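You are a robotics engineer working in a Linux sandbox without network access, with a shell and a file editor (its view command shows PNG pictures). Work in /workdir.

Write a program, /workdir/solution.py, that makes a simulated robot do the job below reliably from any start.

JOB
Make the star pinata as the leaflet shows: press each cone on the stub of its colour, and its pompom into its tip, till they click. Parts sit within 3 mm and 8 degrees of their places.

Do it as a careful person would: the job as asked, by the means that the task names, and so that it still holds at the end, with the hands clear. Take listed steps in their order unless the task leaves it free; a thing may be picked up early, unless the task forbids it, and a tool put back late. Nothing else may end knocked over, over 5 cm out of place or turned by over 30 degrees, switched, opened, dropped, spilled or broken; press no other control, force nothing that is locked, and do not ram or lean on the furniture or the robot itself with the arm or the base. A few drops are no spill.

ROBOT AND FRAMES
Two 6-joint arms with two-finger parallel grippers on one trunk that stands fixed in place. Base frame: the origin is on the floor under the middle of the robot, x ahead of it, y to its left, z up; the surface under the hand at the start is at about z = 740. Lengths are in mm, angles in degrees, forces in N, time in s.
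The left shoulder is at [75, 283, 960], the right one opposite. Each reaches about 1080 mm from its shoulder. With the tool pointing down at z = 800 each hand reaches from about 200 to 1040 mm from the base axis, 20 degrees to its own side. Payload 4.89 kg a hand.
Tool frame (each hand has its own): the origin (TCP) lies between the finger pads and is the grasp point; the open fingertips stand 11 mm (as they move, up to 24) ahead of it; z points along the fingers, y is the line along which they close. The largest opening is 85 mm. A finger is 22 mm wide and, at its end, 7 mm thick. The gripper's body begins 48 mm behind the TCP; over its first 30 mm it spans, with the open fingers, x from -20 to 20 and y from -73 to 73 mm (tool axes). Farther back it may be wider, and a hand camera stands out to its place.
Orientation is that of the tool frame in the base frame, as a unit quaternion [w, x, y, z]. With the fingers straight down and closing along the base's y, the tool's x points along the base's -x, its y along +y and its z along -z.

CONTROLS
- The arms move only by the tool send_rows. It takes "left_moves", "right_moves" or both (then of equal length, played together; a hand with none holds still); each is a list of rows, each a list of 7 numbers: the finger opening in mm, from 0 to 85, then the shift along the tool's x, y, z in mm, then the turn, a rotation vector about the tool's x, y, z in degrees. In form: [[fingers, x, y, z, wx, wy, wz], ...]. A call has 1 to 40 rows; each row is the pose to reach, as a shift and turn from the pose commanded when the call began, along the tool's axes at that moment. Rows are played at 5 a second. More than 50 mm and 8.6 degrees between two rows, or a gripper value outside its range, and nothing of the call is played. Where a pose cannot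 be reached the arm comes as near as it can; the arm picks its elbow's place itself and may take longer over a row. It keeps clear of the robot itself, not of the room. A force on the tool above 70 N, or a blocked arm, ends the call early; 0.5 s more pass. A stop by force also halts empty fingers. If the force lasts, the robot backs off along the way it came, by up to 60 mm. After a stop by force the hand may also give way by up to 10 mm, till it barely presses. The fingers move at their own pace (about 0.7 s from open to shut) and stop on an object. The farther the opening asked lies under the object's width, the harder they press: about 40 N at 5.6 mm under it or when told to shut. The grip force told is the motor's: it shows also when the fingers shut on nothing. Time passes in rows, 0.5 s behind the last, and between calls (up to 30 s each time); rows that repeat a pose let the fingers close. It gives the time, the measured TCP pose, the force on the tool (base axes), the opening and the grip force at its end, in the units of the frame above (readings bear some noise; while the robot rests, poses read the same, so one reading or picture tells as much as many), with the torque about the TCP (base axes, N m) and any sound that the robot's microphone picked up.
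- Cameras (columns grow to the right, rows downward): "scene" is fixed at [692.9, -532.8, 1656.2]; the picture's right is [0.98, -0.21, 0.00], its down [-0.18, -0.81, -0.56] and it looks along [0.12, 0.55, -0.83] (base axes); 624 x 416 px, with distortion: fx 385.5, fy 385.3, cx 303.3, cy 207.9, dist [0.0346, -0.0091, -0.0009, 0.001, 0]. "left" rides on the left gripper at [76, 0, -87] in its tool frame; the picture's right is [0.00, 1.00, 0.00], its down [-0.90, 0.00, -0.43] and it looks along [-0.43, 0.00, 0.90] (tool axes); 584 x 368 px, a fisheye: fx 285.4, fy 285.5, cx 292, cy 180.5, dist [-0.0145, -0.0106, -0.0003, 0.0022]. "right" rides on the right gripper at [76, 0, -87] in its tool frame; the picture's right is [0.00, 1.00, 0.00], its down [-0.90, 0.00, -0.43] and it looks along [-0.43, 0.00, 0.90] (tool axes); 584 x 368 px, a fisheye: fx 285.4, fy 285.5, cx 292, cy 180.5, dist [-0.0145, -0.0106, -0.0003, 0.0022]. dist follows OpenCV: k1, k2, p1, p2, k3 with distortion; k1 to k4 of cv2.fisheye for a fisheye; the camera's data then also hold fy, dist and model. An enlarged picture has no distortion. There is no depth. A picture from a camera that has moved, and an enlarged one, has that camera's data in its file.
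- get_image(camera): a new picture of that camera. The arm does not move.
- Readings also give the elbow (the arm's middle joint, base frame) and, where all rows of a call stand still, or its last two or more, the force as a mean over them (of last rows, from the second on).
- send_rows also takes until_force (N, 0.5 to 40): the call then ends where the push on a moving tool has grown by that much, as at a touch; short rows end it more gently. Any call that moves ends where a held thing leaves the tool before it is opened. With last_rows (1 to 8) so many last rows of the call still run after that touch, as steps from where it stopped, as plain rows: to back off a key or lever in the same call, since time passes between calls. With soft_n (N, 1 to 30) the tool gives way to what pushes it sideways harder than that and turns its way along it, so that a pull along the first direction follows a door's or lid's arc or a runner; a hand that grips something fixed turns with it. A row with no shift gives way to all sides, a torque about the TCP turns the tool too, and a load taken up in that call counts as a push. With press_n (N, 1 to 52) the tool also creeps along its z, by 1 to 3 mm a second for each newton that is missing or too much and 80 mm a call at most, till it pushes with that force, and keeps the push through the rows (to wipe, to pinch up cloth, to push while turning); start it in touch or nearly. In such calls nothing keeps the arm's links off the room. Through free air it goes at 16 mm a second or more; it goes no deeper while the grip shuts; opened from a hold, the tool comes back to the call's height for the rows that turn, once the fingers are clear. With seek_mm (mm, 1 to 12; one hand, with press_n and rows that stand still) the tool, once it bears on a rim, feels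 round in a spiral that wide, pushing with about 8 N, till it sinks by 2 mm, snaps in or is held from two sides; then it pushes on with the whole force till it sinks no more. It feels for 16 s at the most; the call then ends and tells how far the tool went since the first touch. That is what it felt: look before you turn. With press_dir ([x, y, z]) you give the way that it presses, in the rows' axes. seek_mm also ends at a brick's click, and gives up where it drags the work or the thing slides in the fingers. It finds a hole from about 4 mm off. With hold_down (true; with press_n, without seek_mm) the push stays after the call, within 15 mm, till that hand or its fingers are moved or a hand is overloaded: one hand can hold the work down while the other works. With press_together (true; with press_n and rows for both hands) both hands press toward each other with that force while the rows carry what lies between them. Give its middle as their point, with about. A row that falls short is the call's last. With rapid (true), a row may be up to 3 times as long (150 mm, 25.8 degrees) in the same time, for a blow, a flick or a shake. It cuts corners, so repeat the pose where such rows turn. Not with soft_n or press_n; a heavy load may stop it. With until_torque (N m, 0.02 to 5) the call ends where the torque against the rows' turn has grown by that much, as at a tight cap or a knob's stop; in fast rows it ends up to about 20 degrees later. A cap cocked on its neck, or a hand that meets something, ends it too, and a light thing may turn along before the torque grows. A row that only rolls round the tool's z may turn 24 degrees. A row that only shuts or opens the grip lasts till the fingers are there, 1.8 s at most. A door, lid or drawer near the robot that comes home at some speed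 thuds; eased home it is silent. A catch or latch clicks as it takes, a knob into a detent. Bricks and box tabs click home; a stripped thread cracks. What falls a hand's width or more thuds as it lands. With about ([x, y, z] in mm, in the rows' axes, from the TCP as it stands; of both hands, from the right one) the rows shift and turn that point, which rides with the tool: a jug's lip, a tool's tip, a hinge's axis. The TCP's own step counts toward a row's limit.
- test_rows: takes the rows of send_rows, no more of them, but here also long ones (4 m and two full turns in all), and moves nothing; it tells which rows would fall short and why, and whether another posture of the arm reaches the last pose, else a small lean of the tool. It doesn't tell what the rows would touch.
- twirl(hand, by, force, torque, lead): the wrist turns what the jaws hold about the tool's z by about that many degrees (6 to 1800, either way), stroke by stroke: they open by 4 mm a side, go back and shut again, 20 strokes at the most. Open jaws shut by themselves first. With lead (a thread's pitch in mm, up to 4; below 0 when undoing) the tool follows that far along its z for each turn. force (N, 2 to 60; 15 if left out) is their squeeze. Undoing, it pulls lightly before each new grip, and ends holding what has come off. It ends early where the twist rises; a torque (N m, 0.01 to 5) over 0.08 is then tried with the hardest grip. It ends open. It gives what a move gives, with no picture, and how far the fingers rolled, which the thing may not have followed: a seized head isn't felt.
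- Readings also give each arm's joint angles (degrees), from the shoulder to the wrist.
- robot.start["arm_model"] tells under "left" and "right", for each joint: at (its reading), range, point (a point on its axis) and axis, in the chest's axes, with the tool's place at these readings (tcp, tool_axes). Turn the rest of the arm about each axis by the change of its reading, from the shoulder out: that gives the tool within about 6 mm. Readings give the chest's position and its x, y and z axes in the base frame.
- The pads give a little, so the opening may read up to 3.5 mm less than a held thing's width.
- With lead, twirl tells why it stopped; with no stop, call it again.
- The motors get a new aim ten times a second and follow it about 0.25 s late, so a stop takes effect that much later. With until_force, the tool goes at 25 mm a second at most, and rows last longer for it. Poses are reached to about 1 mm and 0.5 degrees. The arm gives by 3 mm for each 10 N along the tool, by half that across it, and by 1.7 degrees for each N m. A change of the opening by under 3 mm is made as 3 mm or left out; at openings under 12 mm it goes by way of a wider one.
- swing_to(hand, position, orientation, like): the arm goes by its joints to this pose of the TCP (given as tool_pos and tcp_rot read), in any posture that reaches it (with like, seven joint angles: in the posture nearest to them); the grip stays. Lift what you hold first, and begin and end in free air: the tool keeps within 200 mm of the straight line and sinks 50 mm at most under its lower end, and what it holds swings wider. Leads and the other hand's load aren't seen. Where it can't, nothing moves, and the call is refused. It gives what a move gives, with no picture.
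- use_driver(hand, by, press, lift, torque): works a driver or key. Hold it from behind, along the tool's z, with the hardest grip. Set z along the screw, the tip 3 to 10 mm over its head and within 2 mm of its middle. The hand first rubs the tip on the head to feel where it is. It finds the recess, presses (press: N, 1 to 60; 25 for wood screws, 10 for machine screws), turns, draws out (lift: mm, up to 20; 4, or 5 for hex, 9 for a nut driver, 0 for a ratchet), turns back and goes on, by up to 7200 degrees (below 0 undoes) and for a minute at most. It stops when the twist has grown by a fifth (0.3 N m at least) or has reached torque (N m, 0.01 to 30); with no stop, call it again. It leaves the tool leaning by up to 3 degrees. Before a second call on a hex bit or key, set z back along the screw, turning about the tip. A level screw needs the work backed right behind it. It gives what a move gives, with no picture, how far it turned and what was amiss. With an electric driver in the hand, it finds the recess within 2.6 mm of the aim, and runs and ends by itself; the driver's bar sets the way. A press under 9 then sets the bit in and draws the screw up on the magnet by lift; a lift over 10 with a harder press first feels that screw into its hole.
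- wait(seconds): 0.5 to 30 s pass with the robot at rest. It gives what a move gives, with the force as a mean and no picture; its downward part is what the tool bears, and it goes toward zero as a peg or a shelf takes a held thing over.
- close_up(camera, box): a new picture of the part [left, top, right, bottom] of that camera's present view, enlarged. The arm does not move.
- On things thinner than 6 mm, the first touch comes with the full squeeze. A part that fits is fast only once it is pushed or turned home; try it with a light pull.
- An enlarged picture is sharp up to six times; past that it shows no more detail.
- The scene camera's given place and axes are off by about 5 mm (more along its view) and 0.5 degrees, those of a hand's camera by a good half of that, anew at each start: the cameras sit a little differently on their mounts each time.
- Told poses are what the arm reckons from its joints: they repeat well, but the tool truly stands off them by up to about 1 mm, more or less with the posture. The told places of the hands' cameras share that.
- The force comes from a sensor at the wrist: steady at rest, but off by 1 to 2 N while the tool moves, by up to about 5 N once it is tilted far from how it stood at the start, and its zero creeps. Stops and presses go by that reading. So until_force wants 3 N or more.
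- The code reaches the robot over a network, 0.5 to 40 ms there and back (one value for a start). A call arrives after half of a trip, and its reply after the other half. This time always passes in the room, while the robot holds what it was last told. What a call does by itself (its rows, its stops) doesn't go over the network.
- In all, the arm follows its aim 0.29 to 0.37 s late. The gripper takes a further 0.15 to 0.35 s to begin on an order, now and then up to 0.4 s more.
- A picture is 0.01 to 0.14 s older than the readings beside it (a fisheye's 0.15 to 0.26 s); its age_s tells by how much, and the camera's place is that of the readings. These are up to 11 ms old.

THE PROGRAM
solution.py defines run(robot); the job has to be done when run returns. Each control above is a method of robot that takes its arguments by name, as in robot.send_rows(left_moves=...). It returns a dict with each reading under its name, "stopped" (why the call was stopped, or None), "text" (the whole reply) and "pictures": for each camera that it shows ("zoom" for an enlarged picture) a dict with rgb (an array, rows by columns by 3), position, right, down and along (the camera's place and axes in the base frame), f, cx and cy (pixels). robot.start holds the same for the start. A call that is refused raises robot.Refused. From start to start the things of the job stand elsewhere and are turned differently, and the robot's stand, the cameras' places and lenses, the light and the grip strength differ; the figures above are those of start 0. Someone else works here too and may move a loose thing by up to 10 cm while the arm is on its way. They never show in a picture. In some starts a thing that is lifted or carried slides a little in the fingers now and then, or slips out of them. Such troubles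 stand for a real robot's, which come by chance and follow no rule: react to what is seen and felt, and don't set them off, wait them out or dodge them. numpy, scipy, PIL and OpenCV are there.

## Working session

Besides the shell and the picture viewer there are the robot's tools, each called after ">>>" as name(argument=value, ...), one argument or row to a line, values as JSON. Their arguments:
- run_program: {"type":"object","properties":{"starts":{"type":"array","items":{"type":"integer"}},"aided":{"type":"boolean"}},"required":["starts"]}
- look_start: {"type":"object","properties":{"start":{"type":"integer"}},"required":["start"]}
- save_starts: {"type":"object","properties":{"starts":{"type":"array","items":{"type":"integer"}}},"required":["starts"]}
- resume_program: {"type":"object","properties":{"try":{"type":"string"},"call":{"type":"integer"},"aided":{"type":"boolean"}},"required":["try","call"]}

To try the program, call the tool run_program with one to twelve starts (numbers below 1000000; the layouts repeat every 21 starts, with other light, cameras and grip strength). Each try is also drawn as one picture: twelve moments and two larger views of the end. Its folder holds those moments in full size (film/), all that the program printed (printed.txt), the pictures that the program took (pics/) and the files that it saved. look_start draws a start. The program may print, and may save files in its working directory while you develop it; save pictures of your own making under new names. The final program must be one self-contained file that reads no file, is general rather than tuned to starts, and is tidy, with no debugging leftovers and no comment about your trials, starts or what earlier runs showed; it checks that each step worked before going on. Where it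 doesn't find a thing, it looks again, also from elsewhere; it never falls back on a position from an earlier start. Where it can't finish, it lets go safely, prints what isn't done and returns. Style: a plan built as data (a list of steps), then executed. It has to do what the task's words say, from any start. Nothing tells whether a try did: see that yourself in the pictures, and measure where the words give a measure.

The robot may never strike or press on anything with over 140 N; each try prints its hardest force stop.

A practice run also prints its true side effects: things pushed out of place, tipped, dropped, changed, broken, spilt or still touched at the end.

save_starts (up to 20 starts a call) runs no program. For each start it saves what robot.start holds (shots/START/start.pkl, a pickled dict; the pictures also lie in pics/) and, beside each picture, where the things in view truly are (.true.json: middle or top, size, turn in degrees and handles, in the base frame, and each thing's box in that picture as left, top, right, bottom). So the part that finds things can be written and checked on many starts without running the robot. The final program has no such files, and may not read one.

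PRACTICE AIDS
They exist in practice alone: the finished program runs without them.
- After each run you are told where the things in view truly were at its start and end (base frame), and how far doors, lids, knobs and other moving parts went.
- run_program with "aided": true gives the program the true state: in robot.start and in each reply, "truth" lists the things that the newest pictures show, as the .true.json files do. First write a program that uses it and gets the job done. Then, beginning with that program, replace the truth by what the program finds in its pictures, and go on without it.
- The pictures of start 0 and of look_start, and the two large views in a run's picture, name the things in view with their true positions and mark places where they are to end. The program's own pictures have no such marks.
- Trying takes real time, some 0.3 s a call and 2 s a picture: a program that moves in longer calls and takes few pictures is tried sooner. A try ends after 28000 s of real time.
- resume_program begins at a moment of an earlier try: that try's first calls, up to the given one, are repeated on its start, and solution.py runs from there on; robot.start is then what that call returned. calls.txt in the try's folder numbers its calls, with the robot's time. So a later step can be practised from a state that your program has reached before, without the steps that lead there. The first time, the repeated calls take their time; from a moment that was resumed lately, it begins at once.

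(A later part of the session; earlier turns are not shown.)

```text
truly, at the start (base frame, mm): papered pinata pot middle [804.0, -2.0, 812.0], turned -66.0 degrees; yellow cone middle [710.0, 130.0, 763.0], turned -24.0 degrees; red cone middle [883.0, 295.0, 765.0], turned -56.0 degrees; blue cone middle [801.0, 255.0, 765.0], turned -105.0 degrees; orange cone middle [806.0, 153.0, 765.0], turned -119.0 degrees; green cone middle [673.0, 325.0, 762.0], turned -37.0 degrees; pink cone middle [764.0, 357.0, 765.0], turned -108.0 degrees; purple cone middle [868.0, 214.0, 765.0], turned -14.0 degrees; yellow pompom middle [849.0, -497.0, 750.0], turned -142.0 degrees; red pompom middle [798.0, -480.0, 750.0], turned -14.0 degrees; blue pompom middle [865.0, -295.0, 768.0], turned -90.0 degrees; orange pompom middle [735.0, -295.0, 768.0], turned -90.0 degrees; green pompom middle [735.0, -474.0, 755.0], turned -71.0 degrees; pink pompom middle [683.0, -411.0, 750.0], turned -122.0 degrees; purple pompom middle [913.0, -334.0, 749.0], turned 39.0 degrees
truly, at the end (base frame, mm): papered pinata pot middle [747.0, -22.0, 812.0], turned 75.0 degrees; yellow cone middle [747.0, -22.0, 934.0], turned -100.0 degrees; red cone middle [771.0, 69.0, 874.0], turned 171.0 degrees; blue cone middle [680.0, 45.0, 874.0], turned -130.0 degrees; orange cone middle [656.0, -46.0, 874.0], turned -71.0 degrees; green cone middle [722.0, -113.0, 874.0], turned -16.0 degrees; pink cone middle [813.0, -88.0, 874.0], turned 47.0 degrees; purple cone middle [838.0, 3.0, 874.0], turned 107.0 degrees; yellow pompom middle [740.0, -514.0, 749.0], turned 132.0 degrees; red pompom middle [784.0, 116.0, 897.0], turned -162.0 degrees; blue pompom middle [647.0, 79.0, 897.0], turned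 21.0 degrees; orange pompom middle [610.0, -58.0, 897.0], turned 94.0 degrees; green pompom middle [710.0, -159.0, 897.0], turned 43.0 degrees; pink pompom middle [847.0, -122.0, 897.0], turned 109.0 degrees; purple pompom middle [884.0, 15.0, 897.0], turned 130.0 degrees
20.1  771.4] z az -68.8 tilt 179.0 x az 111.2> open 37 direct True) load <[ 0.  0. 18.] z az -180.0 tilt 114.0 x az 0.0> (1.5s)
  #909 t1725 R 13 rows  -> [ 740.2 -518.8  816.7] F[-0.1  0.6 -0.1] gap 37.2/0 of 37.0
  #910 close_up right
  = locate 2/2 views yellow pompom mid [ 738.2 -514.5  750.4] az -69 tilt 65 [truth #910 [ 738. -515.  749.] tilt 66 yaw 133.0] like (0.80, 0.72) (0.4s)
  = choose_grasp Grasp(cost 1.0 <[ 740.4 -520.2  771.3] z az -68.7 tilt 179.3 x az 111.3> open 37 direct True) load <[ 0.  0. 18.] z az -180.0 tilt 114.0 x az 0.0> (0.6s)
  #911 t1727 R 1 rows  -> [ 740.3 -519.9  816.6] F[-0.2  0.7  0. ] gap 37.2/0 of 37.0
  take (pompom, yellow) right Grasp(cost 1.0 <[ 740.4 -520.2  771.3] z az -68.7 tilt 179.3 x az 111.3> open 37 direct True)
    #912 t1730 R 11 rows {'until_force': 5} -> [ 741.1 -520.   770.9] F[-0.1  1.1  0.1] gap 37.2/0 of 37.0
    #913 t1732 R 2 rows  -> [ 741.1 -520.   770.9] F[-0.5  1.1 -0.1] gap 25.6/30 of 17.0
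    #914 t1734 R 5 rows  -> [ 740.9 -519.7  810.9] F[-0.1  0.8 -0.4] gap 25.6/30 of 17.0
set_on (pompom, yellow) right
  watch (pompom, yellow) right
  #915 t1741 R 31 rows  -> [ 736.9  -37.1 1030.4] F[-4.2  1.1  0.2] gap 26.0/32 of 17.0
  #916 close_up right
  #917 close_up left
    like (0.20, 0.63) taker (0.74, 0.64)
  = measure unseen (0.9s)
  #918 close_up left
  = pot_likeness 0.89 (0.0s)
  = locate_pot [744.8 -20.1 831.8] yaw 75.1 [truth #918 [747. -22. 812.] tilt 0 yaw 75.0] (0.2s)
  watch_anew right
    #919 t1744 L 10 rows  -> [ 777.6  111.8 1119.3] F[-3.2 -1.1  3. ] gap 80.4/0 of 80.0
  #920 close_up right
  #921 close_up left
    like (0.19, 0.78) taker (0.73, 0.85)
  = measure unseen (0.8s)
fit pompom yellow: the yellow pompom is not seen before its joint
#922 t1750 L 18 rows  -> [ 498.8  399.3 1100.8] F[0.7 0.4 0. ] gap 80.4/0 of 80.0
put_down right right
  #923 t1756 R 30 rows  -> [ 742.4 -520.9  798.7] F[-1.2  1.2  0.4] gap 26.0/32 of 17.0
  #924 t1759 R 11 rows {'until_force': 4} -> [ 741.5 -519.9  770.3] F[-0.1  1.1  1. ] gap 26.0/32 of 17.0 stopped in row 11 (right hand): the force on the tool changed by as much as was asked; the commanded pose now lies on the row's line, as far along as 
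  #925 t1761 R 2 rows  -> [ 741.5 -519.9  770.3] F[-0.4  1.   0.2] gap 38.4/0 of 38.0
  #926 t1763 R 6 rows  -> [ 741.4 -519.9  815. ] F[-0.3  0.6 -0.3] gap 38.4/0 of 38.0
#927 t1766 R 12 rows  -> [ 498.8 -399.5 1099.2] F[-0.1  1.5  0.2] gap 38.4/0 of 38.0
LEFT [('fit', 'pompom', 'yellow'), ('inspect',)]

start 7: the program ran to its end; ended at 621 s after 299 calls; force stops 0; side effects: none; picture: runs/031_start7/film.png
truly, at the start (base frame, mm): papered pinata pot middle [851.0, 112.0, 812.0], turned 164.0 degrees; yellow cone middle [726.0, 367.0, 795.0], turned -88.0 degrees; red cone middle [842.0, 436.0, 765.0], turned 37.0 degrees; blue cone middle [813.0, 524.0, 765.0], turned 149.0 degrees; orange cone middle [802.0, 370.0, 795.0], turned -88.0 degrees; green cone middle [681.0, 448.0, 763.0], turned 88.0 degrees; pink cone middle [891.0, 518.0, 765.0], turned 91.0 degrees; purple cone middle [883.0, 360.0, 765.0], turned 167.0 degrees; yellow pompom middle [676.0, -166.0, 750.0], turned 115.0 degrees; red pompom middle [800.0, -95.0, 768.0], turned -90.0 degrees; blue pompom middle [865.0, -95.0, 768.0], turned -90.0 degrees; orange pompom middle [878.0, -290.0, 750.0], turned -178.0 degrees; green pompom middle [735.0, -225.0, 768.0], turned -90.0 degrees; pink pompom middle [810.0, -282.0, 750.0], turned 109.0 degrees; purple pompom middle [712.0, -298.0, 749.0], turned -50.0 degrees; pompom board middle [800.0, -160.0, 751.0], turned -90.0 degrees
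truly, at the end (base frame, mm): papered pinata pot middle [750.0, 71.0, 812.0], turned -80.0 degrees; yellow cone middle [726.0, 367.0, 795.0], turned -88.0 degrees; red cone middle [842.0, 436.0, 765.0], turned 37.0 degrees; blue cone middle [839.0, 39.0, 874.0], turned 81.0 degrees; orange cone middle [822.0, 132.0, 874.0], turned -26.0 degrees; green cone middle [800.0, 238.0, 756.0], turned -165.0 degrees; pink cone middle [891.0, 518.0, 765.0], turned 91.0 degrees; purple cone middle [883.0, 360.0, 765.0], turned 167.0 degrees; yellow pompom middle [676.0, -166.0, 750.0], turned 115.0 degrees; red pompom middle [800.0, -95.0, 768.0], turned -90.0 degrees; blue pompom middle [865.0, -95.0, 768.0], turned -90.0 degrees; orange pompom middle [878.0, -290.0, 750.0], turned -178.0 degrees; green pompom middle [735.0, -225.0, 768.0], turned -90.0 degrees; pink pompom middle [810.0, -282.0, 750.0], turned 109.0 degrees; purple pompom middle [712.0, -298.0, 749.0], turned -50.0 degrees
s {'until_force': 5} -> [800.1 234.5 769.6] F[-0.5 -0.5  0.4] gap 54.3/0 of 53.7
    #284 t592 L 2 rows  -> [800.1 234.5 769.6] F[-0.7 -0.7  0.1] gap 39.3/11 of 35.2
    #285 t594 L 5 rows  -> [800.1 234.3 809.6] F[-0.8 -1.1 -0.3] gap 39.3/11 of 35.2
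set_on (cone, green) left
  watch (cone, green) left
  #286 t596 L 10 rows  -> [730.7 180.5 894.9] F[ 0.  -0.2 -0.5] gap 39.5/13 of 35.2
  #287 close_up left
  #288 close_up right
    like (0.88, 0.95) taker (0.68, 0.86)
    like (0.88, 0.95) taker (0.68, 0.86)
  = measure seat [ 0.7 -1.6 30.7] lean 1.4 moved [-0.8 -0.5  1.7] 1.4 | green cone mid [726.4 190.7 887.5] az 100 tilt 66 [truth #288 [727. 190. 887.] tilt 66 yaw -164.0] | pot [749.9  71.  830.4] yaw -79.5 [truth #288 [750.  71. 812.] tilt 0 yaw -80.0] (0.8s)
  #289 t598 L 2 rows  -> [732.5 180.6 894.7] F[ 0.7 -0.2 -0.1] gap 39.5/13 of 35.2
  #290 t602 L 14 rows {'until_force': 5} -> [736.  154.3 882.5] F[0.2 3.4 1.8] gap 39.5/13 of 35.2
  #291 close_up left
  #292 close_up right
    like (0.90, 0.82) taker (0.66, 0.66)
  = way_left 1.2 pot [750.   71.4 830.2] yaw -79.0 [truth #292 [750.  71. 812.] tilt 0 yaw -79.0] (0.4s)
  press (cone, green) left 1.16
    #293 t604 R 27 rows  -> [ 591.   140.1 1006.9] F[ 0.7 -1.4 -0.9] gap 0.0/32 of 0.0 right hand out of reach, approached as far as the arm can: row 2 (row 2: the arm would meet the other arm; short by 16.0 mm and 0.0 degrees)
fit cone green: the right arm fell short
#294 t608 R 16 rows  -> [ 497.3 -399.3 1100.6] F[-0.2  0.2  0.5] gap 0.0/31 of 0.0
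put_down left left
  #295 t612 L 11 rows  -> [802.5 234.5 793.8] F[ 0.1 -0.9  0.3] gap 39.5/13 of 35.2
  #296 t614 L 10 rows {'until_force': 4} -> [802.1 235.3 769.5] F[ 0.2 -0.3  1.3] gap 39.5/13 of 35.2 stopped in row 10 (left hand): the force on the tool changed by as much as was asked; the commanded pose now lies on the row's line, as far along as t
  #297 t616 L 2 rows  -> [802.1 235.3 769.5] F[ 0.4 -0.7  0.5] gap 51.2/0 of 51.5
  #298 t618 L 6 rows  -> [798.6 246.7 812.2] F[ 0.1 -1.1 -0.7] gap 51.2/0 of 51.5
#299 t621 L 13 rows  -> [ 500.3  401.3 1100.9] F[ 0.6 -0.7 -0.3] gap 51.2/0 of 51.5
LEFT [('fit', 'cone', 'green'), ('fit', 'cone', 'red'), ('fit', 'cone', 'purple'), ('fit', 'cone', 'pink'), ('fit', 'cone', 'yellow'), ('station', 'pompom'), ('fit', 'pompom', 'orange'), ('fit', 'pompom', 'blue'), ('fit', 'pompom', 'red'), ('fit', 'pompom', 'purple'), ('fit', 'pompom', 'pink'), ('fit', 'pompom', 'green'), ('fit', 'pompom', 'yellow'), ('inspect',)]

start 8: the program ran to its end; ended at 1321 s after 690 calls; force stops 0; side effects: none; picture: runs/031_start8/film.png
truly, at the start (base frame, mm): papered pinata pot middle [802.0, 116.0, 812.0], turned -170.0 degrees; yellow cone middle [830.0, 451.0, 765.0], turned -49.0 degrees; red cone middle [880.0, 530.0, 765.0], turned 35.0 degrees; blue cone middle [724.0, 450.0, 795.0], turned -90.0 degrees; orange cone middle [652.0, 290.0, 756.0], turned 177.0 degrees; green cone middle [689.0, 555.0, 765.0], turned -77.0 degrees; pink cone middle [760.0, 590.0, 763.0], turned 130.0 degrees; purple cone middle [876.0, 374.0, 795.0], turned -90.0 degrees; yellow pompom middle [865.0, -295.0, 750.0], turned -137.0 degrees; red pompom middle [800.0, -95.0, 768.0], turned -90.0 degrees; blue pompom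 middle [721.0, -270.0, 749.0], turned -166.0 degrees; orange pompom middle [735.0, -95.0, 768.0], turned -90.0 degrees; green pompom middle [682.0, -217.0, 750.0], turned -60.0 degrees; pink pompom middle [795.0, -288.0, 749.0], turned 113.0 degrees; purple pompom middle [676.0, -152.0, 750.0], turned 91.0 degrees; pompom board middle [800.0, -160.0, 751.0], turned -90.0 degrees
truly, at the end (base frame, mm): papered pinata pot middle [740.0, 88.0, 812.0], turned 78.0 degrees; yellow cone middle [740.0, 88.0, 934.0], turned -173.0 degrees; red cone middle [759.0, 180.0, 874.0], turned 171.0 degrees; blue cone middle [670.0, 151.0, 874.0], turned 58.0 degrees; orange cone middle [650.0, 58.0, 874.0], turned -68.0 degrees; green cone middle [721.0, -5.0, 874.0], turned 5.0 degrees; pink cone middle [810.0, 25.0, 874.0], turned -180.0 degrees; purple cone middle [829.0, 117.0, 874.0], turned -59.0 degrees; yellow pompom middle [740.0, 88.0, 987.0], turned -77.0 degrees; red pompom middle [769.0, 227.0, 897.0], turned -25.0 degrees; blue pompom middle [634.0, 182.0, 897.0], turned 26.0 degrees; orange pompom middle [605.0, 43.0, 897.0], turned 94.0 degrees; green pompom middle [711.0, -51.0, 897.0], turned 38.0 degrees; pink pompom middle [846.0, -7.0, 897.0], turned 141.0 degrees; purple pompom middle [875.0, 132.0, 897.0], turned 135.0 degrees
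  73.5 1022.5] F[ 1.2  2.8 -5.1] gap 25.7/31 of 17.0
  #669 close_up right
  #670 close_up left
    like (0.60, 0.59) taker (0.84, 0.78)
  = measure seat [-0.   1.  19.7] lean 1.1 peg [ 0.1  0.5 -7.5] moved [0.3 0.  0.2] 1.2 | yellow pompom mid [ 741.    89.  1006.1] az -25 tilt 1 [truth #670 [ 740.   88. 1006.] tilt 1 yaw -77.0] | pot [740.2  88.3 831.4] yaw 78.2 [truth #670 [740.  88. 812.] tilt 0 yaw 78.0] (0.7s)
  #671 t1292 R 2 rows  -> [ 737.6   74.6 1023.5] F[ 1.7  2.3 -5.1] gap 25.7/32 of 17.0
  #672 t1295 R 10 rows {'until_force': 5} -> [ 737.8   74.2 1005.3] F[ 1.5  2.8 -3.6] gap 25.7/31 of 17.0 stopped in row 10 (right hand): the force on the tool changed by as much as was asked; the commanded pose now lies on the row's line, as far along as 
  #673 close_up right
  #674 close_up left
    like (0.58, 0.64) taker (0.72, 0.65)
  = way_left 2.4 pot [739.5  88.6 831.7] yaw 78.0 [truth #674 [740.  88. 812.] tilt 0 yaw 78.0] (0.5s)
  press (pompom, yellow) right 2.37
    #675 t1297 R 2 rows  -> [ 737.6   74.  1004.9] F[1.7 3.  1.3] gap 25.7/32 of 17.0
    #676 t1298 R 2 rows  -> [ 737.6   73.7 1004.6] F[1.3 3.1 8.2] gap 25.7/32 of 17.0
    #677 t1299 R 2 rows  -> [ 737.7   73.8 1003.5] F[ 2.1  3.7 12.3] gap 25.7/32 of 17.0 heard: snap
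    #678 t1300 R 3 rows  -> [ 737.9   73.8 1003.5] F[1.1 3.6 1.6] gap 26.1/32 of 17.0
  #679 t1302 R 2 rows  -> [ 737.8   73.7 1003.5] F[ 0.7  2.5 -4.8] gap 38.0/0 of 38.1
  #680 t1303 R 6 rows  -> [ 731.9   37.9 1026.6] F[ 1.5  2.8 -5.3] gap 38.3/0 of 38.1
check (pompom, yellow) right
  #681 close_up right
  = fit_joint (5.86, 0.50, 1.56) pot moved [ 0.4 -1.5  0.7]
    like (0.82) taker (0.70)
==== step 18 ('inspect',) after call 681 wall 11:43:51
inspect
  #682 t1308 R 17 rows  -> [ 500.3 -400.8 1097.6] F[-0.4 -0.7 -0.1] gap 38.3/0 of 38.1
  #683 t1311 L 13 rows  -> [ 635.   138.7 1077.5] F[-1.1 -0.3  1.5] gap 80.5/0 of 80.0
  #684 close_up left
  = pot_likeness 0.92 (0.0s)
  = locate_pot [739.9  88.5 831.4] yaw 78.8 [truth #684 [740.  88. 812.] tilt 0 yaw 78.0] (0.1s)
  #685 close_up left
  #686 t1314 L 10 rows  -> [ 500.8  400.  1101.1] F[-0.6 -0.5 -0.1] gap 80.5/0 of 80.0
  #687 t1318 R 15 rows  -> [ 649.    17.5 1074.2] F[ 0.6 -0.5 -0.4] gap 80.5/0 of 80.0
  #688 close_up right
  = pot_likeness 0.91 (0.0s)
  = locate_pot [739.8  88.2 831.4] yaw 78.6 [truth #688 [740.  88. 812.] tilt 0 yaw 78.0] (0.1s)
  #689 close_up right
#690 t1321 R 13 rows  -> [ 499.8 -399.9 1099.4] F[-0.2 -0.4 -0.5] gap 80.5/0 of 80.0
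LEFT []

start 9: the program ran to its end; ended at 629 s after 327 calls; force stops 0; side effects: pinata pompom orange is still touched; picture: runs/031_start9/film.png
truly, at the start (base frame, mm): papered pinata pot middle [761.0, -122.0, 812.0], turned -130.0 degrees; yellow cone middle [849.0, 248.0, 765.0], turned -89.0 degrees; red cone middle [782.0, 259.0, 765.0], turned 179.0 degrees; blue cone middle [700.0, 237.0, 764.0], turned -111.0 degrees; orange cone middle [765.0, 130.0, 764.0], turned -25.0 degrees; green cone middle [720.0, 373.0, 762.0], turned 166.0 degrees; pink cone middle [779.0, 358.0, 764.0], turned -14.0 degrees; purple cone middle [890.0, 348.0, 765.0], turned 105.0 degrees; yellow pompom middle [872.0, -485.0, 750.0], turned -30.0 degrees; red pompom middle [800.0, -295.0, 768.0], turned -90.0 degrees; blue pompom middle [865.0, -295.0, 768.0], turned -90.0 degrees; orange pompom middle [672.0, -467.0, 750.0], turned -147.0 degrees; green pompom middle [678.0, -327.0, 749.0], turned -119.0 degrees; pink pompom middle [800.0, -425.0, 768.0], turned -90.0 degrees; purple pompom middle [748.0, -486.0, 750.0], turned 16.0 degrees; pompom board middle [800.0, -360.0, 751.0], turned -90.0 degrees
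truly, at the end (base frame, mm): papered pinata pot middle [751.0, -49.0, 812.0], turned 141.0 degrees; yellow cone middle [751.0, -49.0, 934.0], turned -44.0 degrees; red cone middle [678.0, 10.0, 874.0], turned -120.0 degrees; blue cone middle [663.0, -83.0, 874.0], turned -71.0 degrees; orange cone middle [736.0, -142.0, 874.0], turned -2.0 degrees; green cone middle [825.0, -109.0, 874.0], turned 62.0 degrees; pink cone middle [839.0, -15.0, 874.0], turned 116.0 degrees; purple cone middle [766.0, 44.0, 874.0], turned 178.0 degrees; yellow pompom middle [872.0, -485.0, 750.0], turned -30.0 degrees; red pompom middle [800.0, -295.0, 768.0], turned -90.0 degrees; blue pompom middle [865.0, -295.0, 768.0], turned -90.0 degrees; orange pompom middle [729.0, -190.0, 897.0], turned 57.0 degrees; green pompom middle [678.0, -327.0, 749.0], turned -119.0 degrees; pink pompom middle [800.0, -425.0, 768.0], turned -90.0 degrees; purple pompom middle [748.0, -486.0, 750.0], turned 16.0 degrees; pompom board middle [800.0, -360.0, 751.0], turned -90.0 degrees
31.7] yaw 140.9 [truth #321 [751. -50. 812.] tilt 0 yaw 141.0] (0.7s)
  press (pompom, orange) right 1.80
    #322 t625 L 34 rows  -> [ 562.9 -206.5 1019.7] F[1.1 0.3 0.2] gap 0.0/23 of 0.0 left hand out of reach, approached as far as the arm can: row 2 (row 2: the arm would meet the other arm; short by 18.0 mm and 0.0 degrees)
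fit pompom orange: the left arm fell short
recover
  #323 t626 L 18 rows  -> [ 562.7 -203.2 1019.9] F[1.  1.  0.3] gap 0.0/22 of 0.0 left hand out of reach, approached as far as the arm can: row 1 (row 1: the arm would meet the other arm; short by 9.0 mm and 1.0 degrees)
fit pompom orange: the left arm fell short
recover
  #324 t627 L 18 rows  -> [ 562.7 -203.3 1020.3] F[1.2 0.8 0.5] gap 0.0/23 of 0.0 left hand out of reach, approached as far as the arm can: row 1 (row 1: the arm would meet the other arm; short by 12.0 mm and 1.0 degrees)
fit pompom orange: the left arm fell short
recover
  #325 t628 L 18 rows  -> [ 562.7 -203.3 1020.2] F[1.1 0.9 0.6] gap 0.0/24 of 0.0 left hand out of reach, approached as far as the arm can: row 1 (row 1: the arm would meet the other arm; short by 12.0 mm and 1.0 degrees)
fit pompom orange: the left arm fell short
recover
  #326 t628 L 18 rows  -> [ 562.7 -203.3 1020.2] F[1.4 0.6 0.7] gap 0.0/23 of 0.0 left hand out of reach, approached as far as the arm can: row 1 (row 1: the arm would meet the other arm; short by 12.0 mm and 1.0 degrees)
fit pompom orange: the left arm fell short
#327 t629 L 18 rows  -> [ 562.7 -203.3 1020.2] F[1.4 0.7 0.5] gap 0.0/23 of 0.0 left hand out of reach, approached as far as the arm can: row 1 (row 1: the arm would meet the other arm; short by 12.0 mm and 1.0 degrees)
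Traceback (most recent call last):
  File "solution.py", line 2186, in run
    if STEPS is None: maker.clear_hands()
                      ~~~~~~~~~~~~~~~~~^^
  File "solution.py", line 1981, in clear_hands
    self.park(self.rig.other(hand))
    ~~~~~~~~~^^^^^^^^^^^^^^^^^^^^^^
  File "solution.py", line 1508, in park
    self.travel(hand, rest_pose(hand), settle=0)
    ~~~~~~~~~~~^^^^^^^^^^^^^^^^^^^^^^^^^^^^^^^^^
  File "solution.py", line 1498, in travel
    if self.go(hand, goal, opening, settle):
       ~~~~~~~^^^^^^^^^^^^^^^^^^^^^^^^^^^^^
  File "solution.py", line 1492, in go
    if not hand.move(*route, settle=settle):
           ~~~~~~~~~^^^^^^^^^^^^^^^^^^^^^^^
  File "solution.py", line 494, in move
    raise Trouble(f"the {self.side} arm fell short")
<run_path>.Trouble: the left arm fell short

start 10: the program ran to its end; ended at 1358 s after 701 calls; force stops 0; side effects: none; picture: runs/031_start10/film.png
truly, at the start (base frame, mm): papered pinata pot middle [766.0, -54.0, 812.0], turned -9.0 degrees; yellow cone middle [708.0, 164.0, 761.0], turned 7.0 degrees; red cone middle [916.0, 362.0, 763.0], turned -135.0 degrees; blue cone middle [776.0, 299.0, 765.0], turned -49.0 degrees; orange cone middle [709.0, 398.0, 765.0], turned 67.0 degrees; green cone middle [890.0, 281.0, 765.0], turned 23.0 degrees; pink cone middle [804.0, 392.0, 765.0], turned 82.0 degrees; purple cone middle [876.0, 224.0, 795.0], turned -90.0 degrees; yellow pompom middle [668.0, -320.0, 749.0], turned 147.0 degrees; red pompom middle [800.0, -245.0, 768.0], turned -90.0 degrees; blue pompom middle [755.0, -426.0, 755.0], turned -104.0 degrees; orange pompom middle [735.0, -245.0, 768.0], turned -90.0 degrees; green pompom middle [672.0, -274.0,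 749.0], turned -158.0 degrees; pink pompom middle [694.0, -378.0, 750.0], turned 107.0 degrees; purple pompom middle [840.0, -420.0, 750.0], turned -5.0 degrees; pompom board middle [800.0, -310.0, 751.0], turned -90.0 degrees
truly, at the end (base frame, mm): papered pinata pot middle [746.0, 9.0, 812.0], turned 80.0 degrees; yellow cone middle [746.0, 9.0, 934.0], turned 42.0 degrees; red cone middle [762.0, 102.0, 874.0], turned 174.0 degrees; blue cone middle [673.0, 70.0, 874.0], turned -126.0 degrees; orange cone middle [657.0, -23.0, 874.0], turned -66.0 degrees; green cone middle [730.0, -84.0, 874.0], turned -4.0 degrees; pink cone middle [818.0, -51.0, 874.0], turned 55.0 degrees; purple cone middle [834.0, 42.0, 874.0], turned -40.0 degrees; yellow pompom middle [746.0, 9.0, 987.0], turned -108.0 degrees; red pompom middle [770.0, 149.0, 897.0], turned -41.0 degrees; blue pompom middle [637.0, 100.0, 897.0], turned -45.0 degrees; orange pompom middle [613.0, -40.0, 897.0], turned 99.0 degrees; green pompom middle [722.0, -131.0, 897.0], turned 25.0 degrees; pink pompom middle [855.0, -81.0, 897.0], turned -74.0 degrees; purple pompom middle [879.0, 59.0, 897.0], turned 173.0 degrees
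06.] tilt 16 yaw -108.0] | pot [746.5   9.5 831.6] yaw 79.6 [truth #678 [746.   9. 812.] tilt 0 yaw 80.0] (0.9s)
  #679 t1326 R 4 rows  -> [ 737.5   -7.6 1020.4] F[0.3 0.3 1.6] gap 26.0/32 of 17.0
  #680 close_up right
  #681 close_up left
    like (0.48, 0.72) taker (0.77, 0.79)
  = measure seat [-0.6  0.3 18.5] lean 1.9 peg [-0.1 -0.5 -8.7] moved [ 0.6 -0.6 -0.3] 1.9 | yellow pompom mid [ 745.6   10.2 1006. ] az -35 tilt 1 [truth #681 [ 745.   10. 1005.] tilt 3 yaw -108.0] | pot [746.3   9.3 832.3] yaw 79.6 [truth #681 [746.   9. 812.] tilt 0 yaw 80.0] (0.9s)
  #682 t1328 R 2 rows  -> [ 737.1   -7.7 1021.4] F[0.7 0.  1.6] gap 26.0/32 of 17.0
  #683 t1330 R 9 rows {'until_force': 5} -> [ 736.8   -7.9 1003.7] F[ 2.  -0.4  4.5] gap 26.0/32 of 17.0
  #684 close_up right
  #685 close_up left
    like (0.46, 0.78) taker (0.60, 0.66)
  = way_left 2.1 pot [746.8  10.  832.4] yaw 79.4 [truth #685 [746.   9. 812.] tilt 0 yaw 80.0] (0.7s)
  press (pompom, yellow) right 2.14
    #686 t1332 R 2 rows  -> [ 737.4   -8.7 1002.4] F[ 4.2 -0.8  9.8] gap 25.2/31 of 17.0
    #687 t1333 R 2 rows  -> [ 737.4   -9.  1002. ] F[ 5.7  0.2 17.3] gap 25.2/30 of 17.0
    #688 t1334 R 2 rows  -> [ 737.9   -9.  1000.8] F[ 6.6 -0.8 20.7] gap 25.2/30 of 17.0 heard: snap
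    #689 t1336 R 3 rows  -> [ 737.6   -8.8 1001. ] F[ 5.1 -0.8  9. ] gap 25.2/30 of 17.0
  #690 t1338 R 2 rows  -> [ 738.2   -8.9 1001. ] F[0.6 0.  1.7] gap 37.6/0 of 37.2
  #691 t1340 R 6 rows  -> [ 720.1  -45.8 1015.8] F[ 0.6 -0.4  1.1] gap 37.6/0 of 37.2
check (pompom, yellow) right
  #692 close_up right
  = fit_joint (7.10, -0.73, 2.14) pot moved [-1.8 -2.4  0.7]
    like (0.61) taker (0.67)
==== step 18 ('inspect',) after call 692 wall 11:46:26
inspect
  #693 t1345 R 23 rows  -> [ 501.  -401.2 1098.8] F[-0.6  1.1 -0.4] gap 37.6/0 of 37.2
  #694 t1349 L 13 rows  -> [ 644.3   68.2 1077.3] F[ 1.   0.4 -0.1] gap 79.6/0 of 80.0
  #695 close_up left
  = pot_likeness 0.90 (0.0s)
  = locate_pot [744.3   9.  831.9] yaw 80.2 [truth #695 [746.   9. 812.] tilt 0 yaw 80.0] (0.2s)
  #696 close_up left
  #697 t1352 L 11 rows  -> [ 499.9  399.8 1099.9] F[ 0.8 -0.5  0.3] gap 79.6/0 of 80.0
  #698 t1355 R 13 rows  -> [ 646.1  -53.4 1075.8] F[-0.7 -0.9  0. ] gap 80.0/0 of 80.0
  #699 close_up right
  = pot_likeness 0.91 (0.0s)
  = locate_pot [745.1   8.6 831.9] yaw 80.1 [truth #699 [746.   9. 812.] tilt 0 yaw 80.0] (0.2s)
  #700 close_up right
#701 t1358 R 11 rows  -> [ 499.7 -400.6 1100. ] F[-0.6  1.1 -0.5] gap 80.0/0 of 80.0
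LEFT []

start 11: the program ran to its end; ended at 1256 s after 626 calls; force stops 0; side effects: none; picture: runs/031_start11/film.png
truly, at the start (base frame, mm): papered pinata pot middle [821.0, 149.0, 812.0], turned -132.0 degrees; yellow cone middle [856.0, 326.0, 765.0], turned 174.0 degrees; red cone middle [927.0, 499.0, 765.0], turned -55.0 degrees; blue cone middle [774.0, 400.0, 795.0], turned -90.0 degrees; orange cone middle [1014.0, 248.0, 756.0], turned -169.0 degrees; green cone middle [774.0, 476.0, 795.0], turned -90.0 degrees; pink cone middle [851.0, 425.0, 765.0], turned 129.0 degrees; purple cone middle [932.0, 411.0, 765.0], turned 18.0 degrees; yellow pompom middle [732.0, -306.0, 750.0], turned 105.0 degrees; red pompom middle [930.0, -328.0, 749.0], turned -79.0 degrees; blue pompom middle [720.0, -142.0, 750.0], turned 127.0 degrees; orange pompom middle [716.0, -236.0, 750.0], turned -151.0 degrees; green pompom middle [854.0, -347.0, 749.0], turned -65.0 degrees; pink pompom middle [850.0, -275.0, 768.0], turned -90.0 degrees; purple pompom middle [915.0, -275.0, 768.0], turned -90.0 degrees; pompom board middle [850.0, -210.0, 751.0], turned -90.0 degrees
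truly, at the end (base frame, mm): papered pinata pot middle [739.0, 87.0, 812.0], turned 80.0 degrees; yellow cone middle [739.0, 87.0, 934.0], turned -167.0 degrees; red cone middle [756.0, 180.0, 874.0], turned 177.0 degrees; blue cone middle [667.0, 148.0, 874.0], turned 54.0 degrees; orange cone middle [650.0, 55.0, 874.0], turned -77.0 degrees; green cone middle [722.0, -6.0, 874.0], turned -175.0 degrees; pink cone middle [811.0, 26.0, 874.0], turned 59.0 degrees; purple cone middle [828.0, 119.0, 874.0], turned 113.0 degrees; yellow pompom middle [739.0, 87.0, 987.0], turned -132.0 degrees; red pompom middle [764.0, 227.0, 897.0], turned -104.0 degrees; blue pompom middle [631.0, 179.0, 897.0], turned -91.0 degrees; orange pompom middle [605.0, 39.0, 897.0], turned 5.0 degrees; green pompom middle [713.0, -53.0, 897.0], turned 37.0 degrees; pink pompom middle [847.0, -5.0, 897.0], turned -137.0 degrees; purple pompom middle [872.0, 135.0, 897.0], turned -77.0 degrees
| yellow pompom mid [ 738.    87.8 1005.3] az -28 tilt 2 [truth #604 [ 738.   88. 1007.] tilt 1 yaw -133.0] | pot [738.9  86.3 829.8] yaw 78.7 [truth #604 [739.  87. 812.] tilt 0 yaw 79.0] (0.8s)
  #605 t1226 R 3 rows  -> [ 732.8   72.5 1021.6] F[-1.7  0.6 -4.1] gap 25.2/42 of 17.0
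  #606 close_up right
  #607 close_up left
    like (0.55, 0.60) taker (0.85, 0.74)
  = measure seat [-0.8  0.2 20.3] lean 0.5 peg [-0.7  0.1 -6.9] moved [ 0.  -0.2  0.1] 0.2 | yellow pompom mid [ 739.2   87.8 1004.9] az 52 tilt 1 [truth #607 [ 739.   88. 1007.] tilt 1 yaw -133.0] | pot [738.7  85.8 829.5] yaw 78.9 [truth #607 [739.  87. 812.] tilt 0 yaw 79.0] (0.7s)
  #608 t1228 R 2 rows  -> [ 731.8   71.9 1021.9] F[-1.1  0.6 -3.8] gap 25.2/42 of 17.0
  #609 t1230 R 10 rows {'until_force': 5} -> [ 731.9   71.9 1003.3] F[-1.   0.1  0.9] gap 25.2/42 of 17.0
  #610 close_up right
  #611 close_up left
    like (0.50, 0.61) taker (0.66, 0.60)
  = way_left 1.0 pot [738.   85.8 829.7] yaw 78.7 [truth #611 [739.  87. 812.] tilt 0 yaw 79.0] (0.7s)
  press (pompom, yellow) right 1.03
    #612 t1232 R 2 rows  -> [ 731.7   71.8 1003.1] F[-0.3  0.4  6.6] gap 25.2/42 of 17.0
    #613 t1233 R 2 rows  -> [ 731.6   71.6 1001.9] F[ 1.   1.4 12.3] gap 25.2/42 of 17.0 heard: snap
    #614 t1234 R 3 rows  -> [ 731.7   71.9 1001.9] F[0.7 0.5 4.9] gap 25.2/42 of 17.0
  #615 t1236 R 2 rows  -> [ 731.7   71.9 1001.9] F[-1.7  0.8 -3.5] gap 37.7/0 of 37.2
  #616 t1238 R 6 rows  -> [ 715.4   36.5 1019.5] F[-0.9  0.7 -4.3] gap 37.7/0 of 37.2
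check (pompom, yellow) right
  #617 close_up right
  = fit_joint (14.33, 0.22, 4.62) pot moved [ 0.1 -1.3  0.6]
    like (0.83) taker (0.70)
==== step 18 ('inspect',) after call 617 wall 11:42:22
inspect
  #618 t1243 R 18 rows  -> [ 499.5 -399.7 1101.4] F[ 0.2  1.3 -0.9] gap 37.7/0 of 37.2
  #619 t1246 L 11 rows  -> [ 633.9  137.  1074.3] F[ 1.5 -0.2 -0.2] gap 80.3/0 of 80.0
  #620 close_up left
  = pot_likeness 0.92 (0.0s)
  = locate_pot [737.6  87.1 829.2] yaw 79.7 [truth #620 [739.  87. 812.] tilt 0 yaw 80.0] (0.1s)
  #621 close_up left
  #622 t1249 L 10 rows  -> [ 499.7  399.8 1101.1] F[ 0.7 -0.2  0.1] gap 80.3/0 of 80.0
  #623 t1252 R 15 rows  -> [ 645.7   16.7 1072.6] F[-1.3  0.3 -1.4] gap 79.5/0 of 80.0
  #624 close_up right
  = pot_likeness 0.93 (0.0s)
  = locate_pot [738.1  86.9 829.2] yaw 79.7 [truth #624 [739.  87. 812.] tilt 0 yaw 80.0] (0.2s)
  #625 close_up right
#626 t1256 R 13 rows  -> [ 500.2 -400.5 1099.1] F[-0.3  1.2 -1.1] gap 79.5/0 of 80.0
LEFT []

start 12: the program ran to its end; ended at 1810 s after 910 calls; force stops 0; side effects: none; picture: runs/031_start12/film.png
truly, at the start (base frame, mm): papered pinata pot middle [801.0, 31.0, 812.0], turned -100.0 degrees; yellow cone middle [765.0, 287.0, 762.0], turned -136.0 degrees; red cone middle [905.0, 472.0, 765.0], turned -30.0 degrees; blue cone middle [734.0, 443.0, 765.0], turned 72.0 degrees; orange cone middle [840.0, 351.0, 765.0], turned 70.0 degrees; green cone middle [660.0, 603.0, 756.0], turned -33.0 degrees; pink cone middle [800.0, 493.0, 795.0], turned -80.0 degrees; purple cone middle [830.0, 271.0, 761.0], turned 41.0 degrees; yellow pompom middle [946.0, -129.0, 750.0], turned -152.0 degrees; red pompom middle [843.0, -341.0, 750.0], turned 70.0 degrees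; blue pompom middle [865.0, -145.0, 768.0], turned -90.0 degrees; orange pompom middle [695.0, -156.0, 750.0], turned 63.0 degrees; green pompom middle [667.0, -230.0, 749.0], turned -176.0 degrees; pink pompom middle [909.0, -308.0, 749.0], turned 44.0 degrees; purple pompom middle [654.0, -335.0, 750.0], turned 94.0 degrees; pompom board middle [800.0, -210.0, 751.0], turned -90.0 degrees
truly, at the end (base frame, mm): papered pinata pot middle [735.0, 64.0, 812.0], turned 74.0 degrees; yellow cone middle [735.0, 64.0, 934.0], turned -163.0 degrees; red cone middle [762.0, 155.0, 874.0], turned 170.0 degrees; blue cone middle [670.0, 132.0, 874.0], turned -126.0 degrees; orange cone middle [644.0, 42.0, 874.0], turned -71.0 degrees; green cone middle [709.0, -26.0, 874.0], turned -31.0 degrees; pink cone middle [801.0, -4.0, 874.0], turned -115.0 degrees; purple cone middle [827.0, 87.0, 874.0], turned -66.0 degrees; yellow pompom middle [735.0, 64.0, 987.0], turned -125.0 degrees; red pompom middle [775.0, 200.0, 897.0], turned -151.0 degrees; blue pompom middle [637.0, 167.0, 897.0], turned 28.0 degrees; orange pompom middle [598.0, 30.0, 897.0], turned -174.0 degrees; green pompom middle [696.0, -72.0, 897.0], turned 66.0 degrees; pink pompom middle [834.0, -38.0, 897.0], turned 69.0 degrees; purple pompom middle [873.0, 98.0, 897.0], turned 157.0 degrees
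t 5 yaw -125.0] | pot [736.1  65.9 832.9] yaw 73.4 [truth #887 [735.  64. 812.] tilt 0 yaw 74.0] (0.7s)
  #888 t1778 R 3 rows  -> [ 723.5   52.5 1022.4] F[-1.  -2.   3.2] gap 26.5/26 of 17.0
  #889 close_up right
  #890 close_up left
    like (0.47, 0.74) taker (0.91, 0.92)
  = measure seat [ 0.5  0.2 20.3] lean 0.2 peg [ 0.5  0.1 -6.9] moved [-0.  -0.5 -0.2] 0.5 | yellow pompom mid [ 736.    64.5 1008.3] az -63 tilt 1 [truth #890 [ 735.   63. 1007.] tilt 1 yaw -125.0] | pot [736.   65.9 832.9] yaw 73.4 [truth #890 [735.  64. 812.] tilt 0 yaw 74.0] (0.9s)
  #891 t1780 R 2 rows  -> [ 724.3   52.6 1022.2] F[-1.1 -1.5  3.1] gap 26.5/25 of 17.0
  #892 t1782 R 10 rows {'until_force': 5} -> [ 723.7   53.5 1003.7] F[-0.4 -1.8  6.3] gap 26.5/26 of 17.0
  #893 close_up right
  #894 close_up left
    like (0.47, 0.70) taker (0.62, 0.65)
  = way_left 1.5 pot [735.6  66.3 833.3] yaw 73.5 [truth #894 [735.  64. 812.] tilt 0 yaw 74.0] (0.7s)
  press (pompom, yellow) right 1.49
    #895 t1784 R 2 rows  -> [ 723.5   53.4 1003.5] F[-0.1 -1.5 12.2] gap 26.5/26 of 17.0
    #896 t1785 R 2 rows  -> [ 723.3   53.3 1003.2] F[ 0.3 -1.5 17.6] gap 26.5/26 of 17.0
    #897 t1786 R 2 rows  -> [ 723.2   52.8 1002.3] F[ 1.4 -1.2 22.4] gap 26.5/26 of 17.0 heard: snap
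    #898 t1788 R 3 rows  -> [ 723.4   53.1 1002.3] F[ 1.  -0.9 12.9] gap 26.5/26 of 17.0
  #899 t1790 R 2 rows  -> [ 723.4   53.1 1002.4] F[-0.3 -2.2  3.6] gap 38.8/0 of 38.5
  #900 t1792 R 6 rows  -> [ 694.6   26.4 1019.4] F[-0.4 -1.   2.6] gap 38.8/0 of 38.5
check (pompom, yellow) right
  #901 close_up right
  = fit_joint (8.93, 0.32, 1.57) pot moved [-1.8 -3.8  0.2]
    like (0.73) taker (0.70)
==== step 18 ('inspect',) after call 901 wall 11:58:35
inspect
  #902 t1796 R 14 rows  -> [ 500.7 -400.  1101.5] F[-0.5  0.6  0.3] gap 38.8/0 of 38.5
  #903 t1800 L 20 rows  -> [ 630.   117.5 1079.9] F[ 0.1 -0.6  1.4] gap 80.4/0 of 80.0
  #904 close_up left
  = pot_likeness 0.91 (0.0s)
  = locate_pot [734.5  64.3 833. ] yaw 73.9 [truth #904 [735.  64. 812.] tilt 0 yaw 74.0] (0.1s)
  #905 close_up left
  #906 t1803 L 10 rows  -> [ 499.7  399.8 1099.1] F[ 0.6 -0.3  0. ] gap 80.4/0 of 80.0
  #907 t1807 R 15 rows  -> [ 638.7   -3.3 1077.7] F[-1.  -0.6  1.3] gap 79.9/0 of 80.0
  #908 close_up right
  = pot_likeness 0.92 (0.0s)
  = locate_pot [734.8  63.8 833. ] yaw 74.0 [truth #908 [735.  64. 812.] tilt 0 yaw 74.0] (0.1s)
  #909 close_up right
#910 t1810 R 13 rows  -> [ 499.4 -399.6 1101.4] F[-0.2  0.2  0.1] gap 79.9/0 of 80.0
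LEFT []
```

```bash
cd /workdir; for s in 1 2 3 4 5 6 7 8 9 10 11 12; do echo "--- $s"; grep -nE "^(fit|station|survey|calibrate|inspect)[a-z ]*: |would meet|out of reach|heard: [^s]|Traceback|no longer|left the" runs/031_start$s/printed.txt | sed -e 's/F\[.*\] gap/gap/' -e 's/hand out of reach, approached as far as the arm can//' | cut -c1-220; done
```

```text
--- 1
616:fit pompom blue: the left hand finds no clear way
665:    #341 t682 R 10 rows {'until_force': 5} -> [ 846.9 -200.4  808.9] gap 37.1/0 of 37.0 right : row 7 (row 7: the arm would meet the other arm; short by 7.0 mm and 0.0 degrees)
667:fit pompom blue: the fingers did not get round the blue pompom
704:    #359 t724 R 11 rows {'until_force': 5} -> [ 857.  -203.3  796.4] gap 37.1/0 of 37.0 right : row 10 (row 10: the arm would meet the other arm; short by 3.0 mm and 0.0 degrees)
706:fit pompom blue: the fingers did not get round the blue pompom
743:    #377 t765 R 11 rows {'until_force': 5} -> [ 840.9 -190.1  819.7] gap 37.1/0 of 37.0 right : row 4 (row 4: the arm would meet the other arm; short by 3.0 mm and 0.0 degrees)
744:fit pompom blue: the right arm fell short
781:    #394 t804 R 11 rows {'until_force': 5} -> [ 842.3 -189.9  819. ] gap 37.1/0 of 37.0 right : row 5 (row 5: the arm would meet the other arm; short by 7.0 mm and 0.0 degrees)
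782:fit pompom blue: the right arm fell short
--- 2
689:fit pompom blue: the left hand finds no clear way
783:fit pompom red: the left hand finds no clear way
874:fit pompom purple: the left hand finds no clear way
983:fit pompom pink: the left hand finds no clear way
1079:fit pompom green: the left hand finds no clear way
--- 3
627:fit pompom blue: the left hand finds no clear way
666:  #341 t668 R 14 rows  -> [ 876.1 -231.1  917.7] gap 79.9/0 of 80.0 right : row 10 (row 10: the arm would meet the other arm; short by 20.0 mm and 1.0 degrees)
667:fit pompom blue: the right arm fell short
694:  #353 t698 R 14 rows  -> [ 875.5 -232.7  918.9] gap 79.9/0 of 80.0 right : row 10 (row 10: the arm would meet the other arm; short by 23.0 mm and 1.0 degrees)
695:fit pompom blue: the right arm fell short
722:  #365 t728 R 14 rows  -> [ 874.7 -231.   917.2] gap 79.9/0 of 80.0 right : row 10 (row 10: the arm would meet the other arm; short by 21.0 mm and 1.0 degrees)
723:fit pompom blue: the right arm fell short
750:  #377 t757 R 14 rows  -> [ 876.9 -229.4  915.3] gap 79.9/0 of 80.0 right : row 10 (row 10: the arm would meet the other arm; short by 18.0 mm and 1.0 degrees)
751:fit pompom blue: the right arm fell short
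--- 4
242:  #115 t223 L 24 rows  -> [753.2 202.7 905.9] gap 39.1/10 of 35.6 heard: thud
308:    #153 t301 L 22 rows  -> [855.4 538.8 801.1] gap 35.5/0 of 35.3 stopped in row 21 (left hand): the held thing left the tool; the commanded pose is now the measured one
309:fit cone red: the left hand was stopped on its way
523:fit cone yellow: the yellow cone is not where it was
557:fit cone yellow: the yellow cone is not where it was
591:fit cone yellow: the yellow cone is not where it was
625:fit cone yellow: the yellow cone is not where it was
659:fit cone yellow: the yellow cone is not where it was
--- 5
386:fit cone purple: the purple cone lies badly in the fingers
571:fit cone yellow: the yellow cone is not seen before its joint
728:fit pompom blue: the left hand finds no clear way
795:    #401 t811 R 10 rows {'until_force': 5} -> [ 842.6 -557.3  814.8] gap 37.1/0 of 37.0 right : row 1 (row 1: the arm would meet the other arm; short by 4.0 mm and 0.0 degrees)
796:fit pompom blue: the right arm fell short
827:  #415 t845 R 11 rows  -> [ 840.4 -557.9  822.8] gap 37.1/0 of 37.0 right : row 8 (row 8: the arm would meet the other arm; short by 5.0 mm and 5.0 degrees)
831:  #417 t847 R 2 rows  -> [ 840.4 -557.9  822.8] gap 37.1/0 of 37.0 right : row 1 (row 1: the arm would meet the other arm; short by 3.0 mm and 4.0 degrees)
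833:    #418 t848 R 12 rows {'until_force': 5} -> [ 840.4 -557.9  822.8] gap 37.1/0 of 37.0 right : row 1 (row 1: the arm would meet the other arm; short by 5.0 mm and 1.0 degrees)
834:fit pompom blue: the right arm fell short
865:  #432 t883 R 11 rows  -> [ 842.5 -557.3  820. ] gap 37.1/0 of 37.0 right : row 9 (row 9: the arm would meet the other arm; short by 4.0 mm and 5.0 degrees)
869:  #434 t884 R 1 rows  -> [ 842.5 -557.4  820.1] gap 37.1/0 of 37.0 right : row 1 (row 1: the arm would meet the other arm; short by 4.0 mm and 5.0 degrees)
871:    #435 t885 R 11 rows {'until_force': 5} -> [ 842.6 -557.3  819.1] gap 37.1/0 of 37.0 right : row 1 (row 1: the arm would meet the other arm; short by 4.0 mm and 0.0 degrees)
872:fit pompom blue: the right arm fell short
903:  #449 t919 R 11 rows  -> [ 839.4 -556.   824.8] gap 37.4/0 of 37.0 right : row 7 (row 7: the arm would meet the other arm; short by 3.0 mm and 4.0 degrees)
907:  #451 t921 R 2 rows  -> [ 839.7 -555.8  823.9] gap 37.4/0 of 37.0 right : row 1 (row 1: the arm would meet the other arm; short by 4.0 mm and 4.0 degrees)
909:    #452 t922 R 12 rows {'until_force': 5} -> [ 839.7 -555.8  823.9] gap 37.4/0 of 37.0 right : row 1 (row 1: the arm would meet the other arm; short by 5.0 mm and 1.0 degrees)
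910:fit pompom blue: the right arm fell short
--- 6
584:station pompom: the pot did not follow the hand
681:fit pompom blue: the left hand finds no clear way
774:fit pompom red: the left hand finds no clear way
894:fit pompom purple: the left hand finds no clear way
1003:fit pompom pink: the left hand finds no clear way
1122:fit pompom green: the left hand finds no clear way
1172:fit pompom green: the green pompom lies badly in the fingers
1291:fit pompom green: the green pompom does not click
1392:fit pompom green: the green pompom does not click
1504:fit pompom yellow: the yellow pompom is not seen before its joint
1560:fit pompom yellow: the yellow pompom is not seen before its joint
1616:fit pompom yellow: the yellow pompom is not seen before its joint
1672:fit pompom yellow: the yellow pompom is not seen before its joint
1728:fit pompom yellow: the yellow pompom is not seen before its joint
--- 7
231:    #112 t230 R 27 rows  -> [ 592.9  140.3 1006.2] gap 0.0/20 of 0.0 right : row 2 (row 2: the arm would meet the other arm; short by 19.0 mm and 0.0 degrees)
232:fit cone blue: the right arm fell short
352:  #173 t361 L 18 rows  -> [715.6 256.9 896.6] gap 35.1/0 of 35.4 heard: thud stopped in row 6 (left hand): the held thing left the tool; the commanded pose is now the measured one
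353:fit cone green: the left hand was stopped on its way
414:    #200 t417 R 27 rows  -> [ 595.6  140.7 1007. ] gap 0.0/29 of 0.0 right : row 2 (row 2: the arm would meet the other arm; short by 20.0 mm and 0.0 degrees)
415:fit cone green: the right arm fell short
481:    #231 t479 R 27 rows  -> [ 593.5  140.  1005.6] gap 0.0/27 of 0.0 right : row 2 (row 2: the arm would meet the other arm; short by 20.0 mm and 0.0 degrees)
482:fit cone green: the right arm fell short
548:    #262 t542 R 27 rows  -> [ 593.9  141.  1007. ] gap 0.0/32 of 0.0 right : row 2 (row 2: the arm would meet the other arm; short by 22.0 mm and 0.0 degrees)
549:fit cone green: the right arm fell short
615:    #293 t604 R 27 rows  -> [ 591.   140.1 1006.9] gap 0.0/32 of 0.0 right : row 2 (row 2: the arm would meet the other arm; short by 16.0 mm and 0.0 degrees)
616:fit cone green: the right arm fell short
--- 8
342:    #172 t338 R 28 rows  -> [ 586.9  119.1 1010.6] gap 0.0/25 of 0.0 right : row 2 (row 2: the arm would meet the other arm; short by 12.0 mm and 0.0 degrees)
343:fit cone red: the right arm fell short
415:fit cone red: the right hand finds no clear way
753:fit pompom blue: the left hand finds no clear way
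864:fit pompom red: the left hand finds no clear way
957:fit pompom purple: the left hand finds no clear way
1048:fit pompom pink: the left hand finds no clear way
1138:fit pompom green: the left hand finds no clear way
1251:fit pompom yellow: the yellow pompom lies badly in the fingers
--- 9
614:    #322 t625 L 34 rows  -> [ 562.9 -206.5 1019.7] gap 0.0/23 of 0.0 left : row 2 (row 2: the arm would meet the other arm; short by 18.0 mm and 0.0 degrees)
615:fit pompom orange: the left arm fell short
617:  #323 t626 L 18 rows  -> [ 562.7 -203.2 1019.9] gap 0.0/22 of 0.0 left : row 1 (row 1: the arm would meet the other arm; short by 9.0 mm and 1.0 degrees)
618:fit pompom orange: the left arm fell short
620:  #324 t627 L 18 rows  -> [ 562.7 -203.3 1020.3] gap 0.0/23 of 0.0 left : row 1 (row 1: the arm would meet the other arm; short by 12.0 mm and 1.0 degrees)
621:fit pompom orange: the left arm fell short
623:  #325 t628 L 18 rows  -> [ 562.7 -203.3 1020.2] gap 0.0/24 of 0.0 left : row 1 (row 1: the arm would meet the other arm; short by 12.0 mm and 1.0 degrees)
624:fit pompom orange: the left arm fell short
626:  #326 t628 L 18 rows  -> [ 562.7 -203.3 1020.2] gap 0.0/23 of 0.0 left : row 1 (row 1: the arm would meet the other arm; short by 12.0 mm and 1.0 degrees)
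627:fit pompom orange: the left arm fell short
628:#327 t629 L 18 rows  -> [ 562.7 -203.3 1020.2] gap 0.0/23 of 0.0 left : row 1 (row 1: the arm would meet the other arm; short by 12.0 mm and 1.0 degrees)
629:Traceback (most recent call last):
--- 10
642:fit pompom blue: the left hand finds no clear way
701:fit pompom blue: the blue pompom lies badly in the fingers
753:fit pompom blue: the blue pompom lies badly in the fingers
839:fit pompom red: the left hand finds no clear way
941:fit pompom purple: the left hand finds no clear way
1053:fit pompom pink: the left hand finds no clear way
1104:    #575 t1120 R 10 rows  -> [ 680.8 -413.9  858.1] gap 17.2/0 of 17.0 stopped in row 5 (right hand): the held thing left the tool; the commanded pose is now the measured one
1105:fit pompom pink: the right hand was stopped on its way
1185:fit pompom green: the left hand finds no clear way
--- 11
113:fit cone orange: the fingers did not shut on the pot
703:fit pompom blue: the left hand finds no clear way
796:fit pompom red: the left hand finds no clear way
889:fit pompom purple: the left hand finds no clear way
979:fit pompom pink: the left hand finds no clear way
1068:fit pompom green: the left hand finds no clear way
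--- 12
195:fit cone blue: the blue cone lies badly in the fingers
450:fit cone purple: the purple cone lies badly in the fingers
561:    #279 t559 L 2 rows  -> [793.4 492.6 800.1] gap 38.4/13 of 36.9 stopped in row 2 (left hand): the held thing left the tool; the commanded pose is now the measured one
675:fit pompom orange: the pot did not follow the hand
735:    #369 t745 R 14 rows  -> [ 721.6 -333.8  813.6] gap 14.8/0 of 17.0 stopped in row 10 (right hand): the held thing left the tool; the commanded pose is now the measured one
736:fit pompom orange: the right hand was stopped on its way
819:fit pompom blue: the left hand finds no clear way
855:fit pompom blue: the pot did not follow the hand
916:fit pompom blue: the blue pompom lies badly in the fingers
1009:fit pompom red: the left hand finds no clear way
1044:fit pompom red: the pot did not follow the hand
1140:fit pompom purple: the left hand finds no clear way
1172:fit pompom purple: the pot did not follow the hand
1267:fit pompom pink: the left hand finds no clear way
1298:fit pompom pink: the pot did not follow the hand
1351:fit pompom pink: the pink pompom lies badly in the fingers
1434:fit pompom green: the left hand finds no clear way
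1464:fit pompom green: the pot did not follow the hand
1582:fit pompom yellow: the yellow pompom is not seen before its joint
1638:fit pompom yellow: the yellow pompom is not seen before its joint
1694:fit pompom yellow: the yellow pompom is not seen before its joint
```

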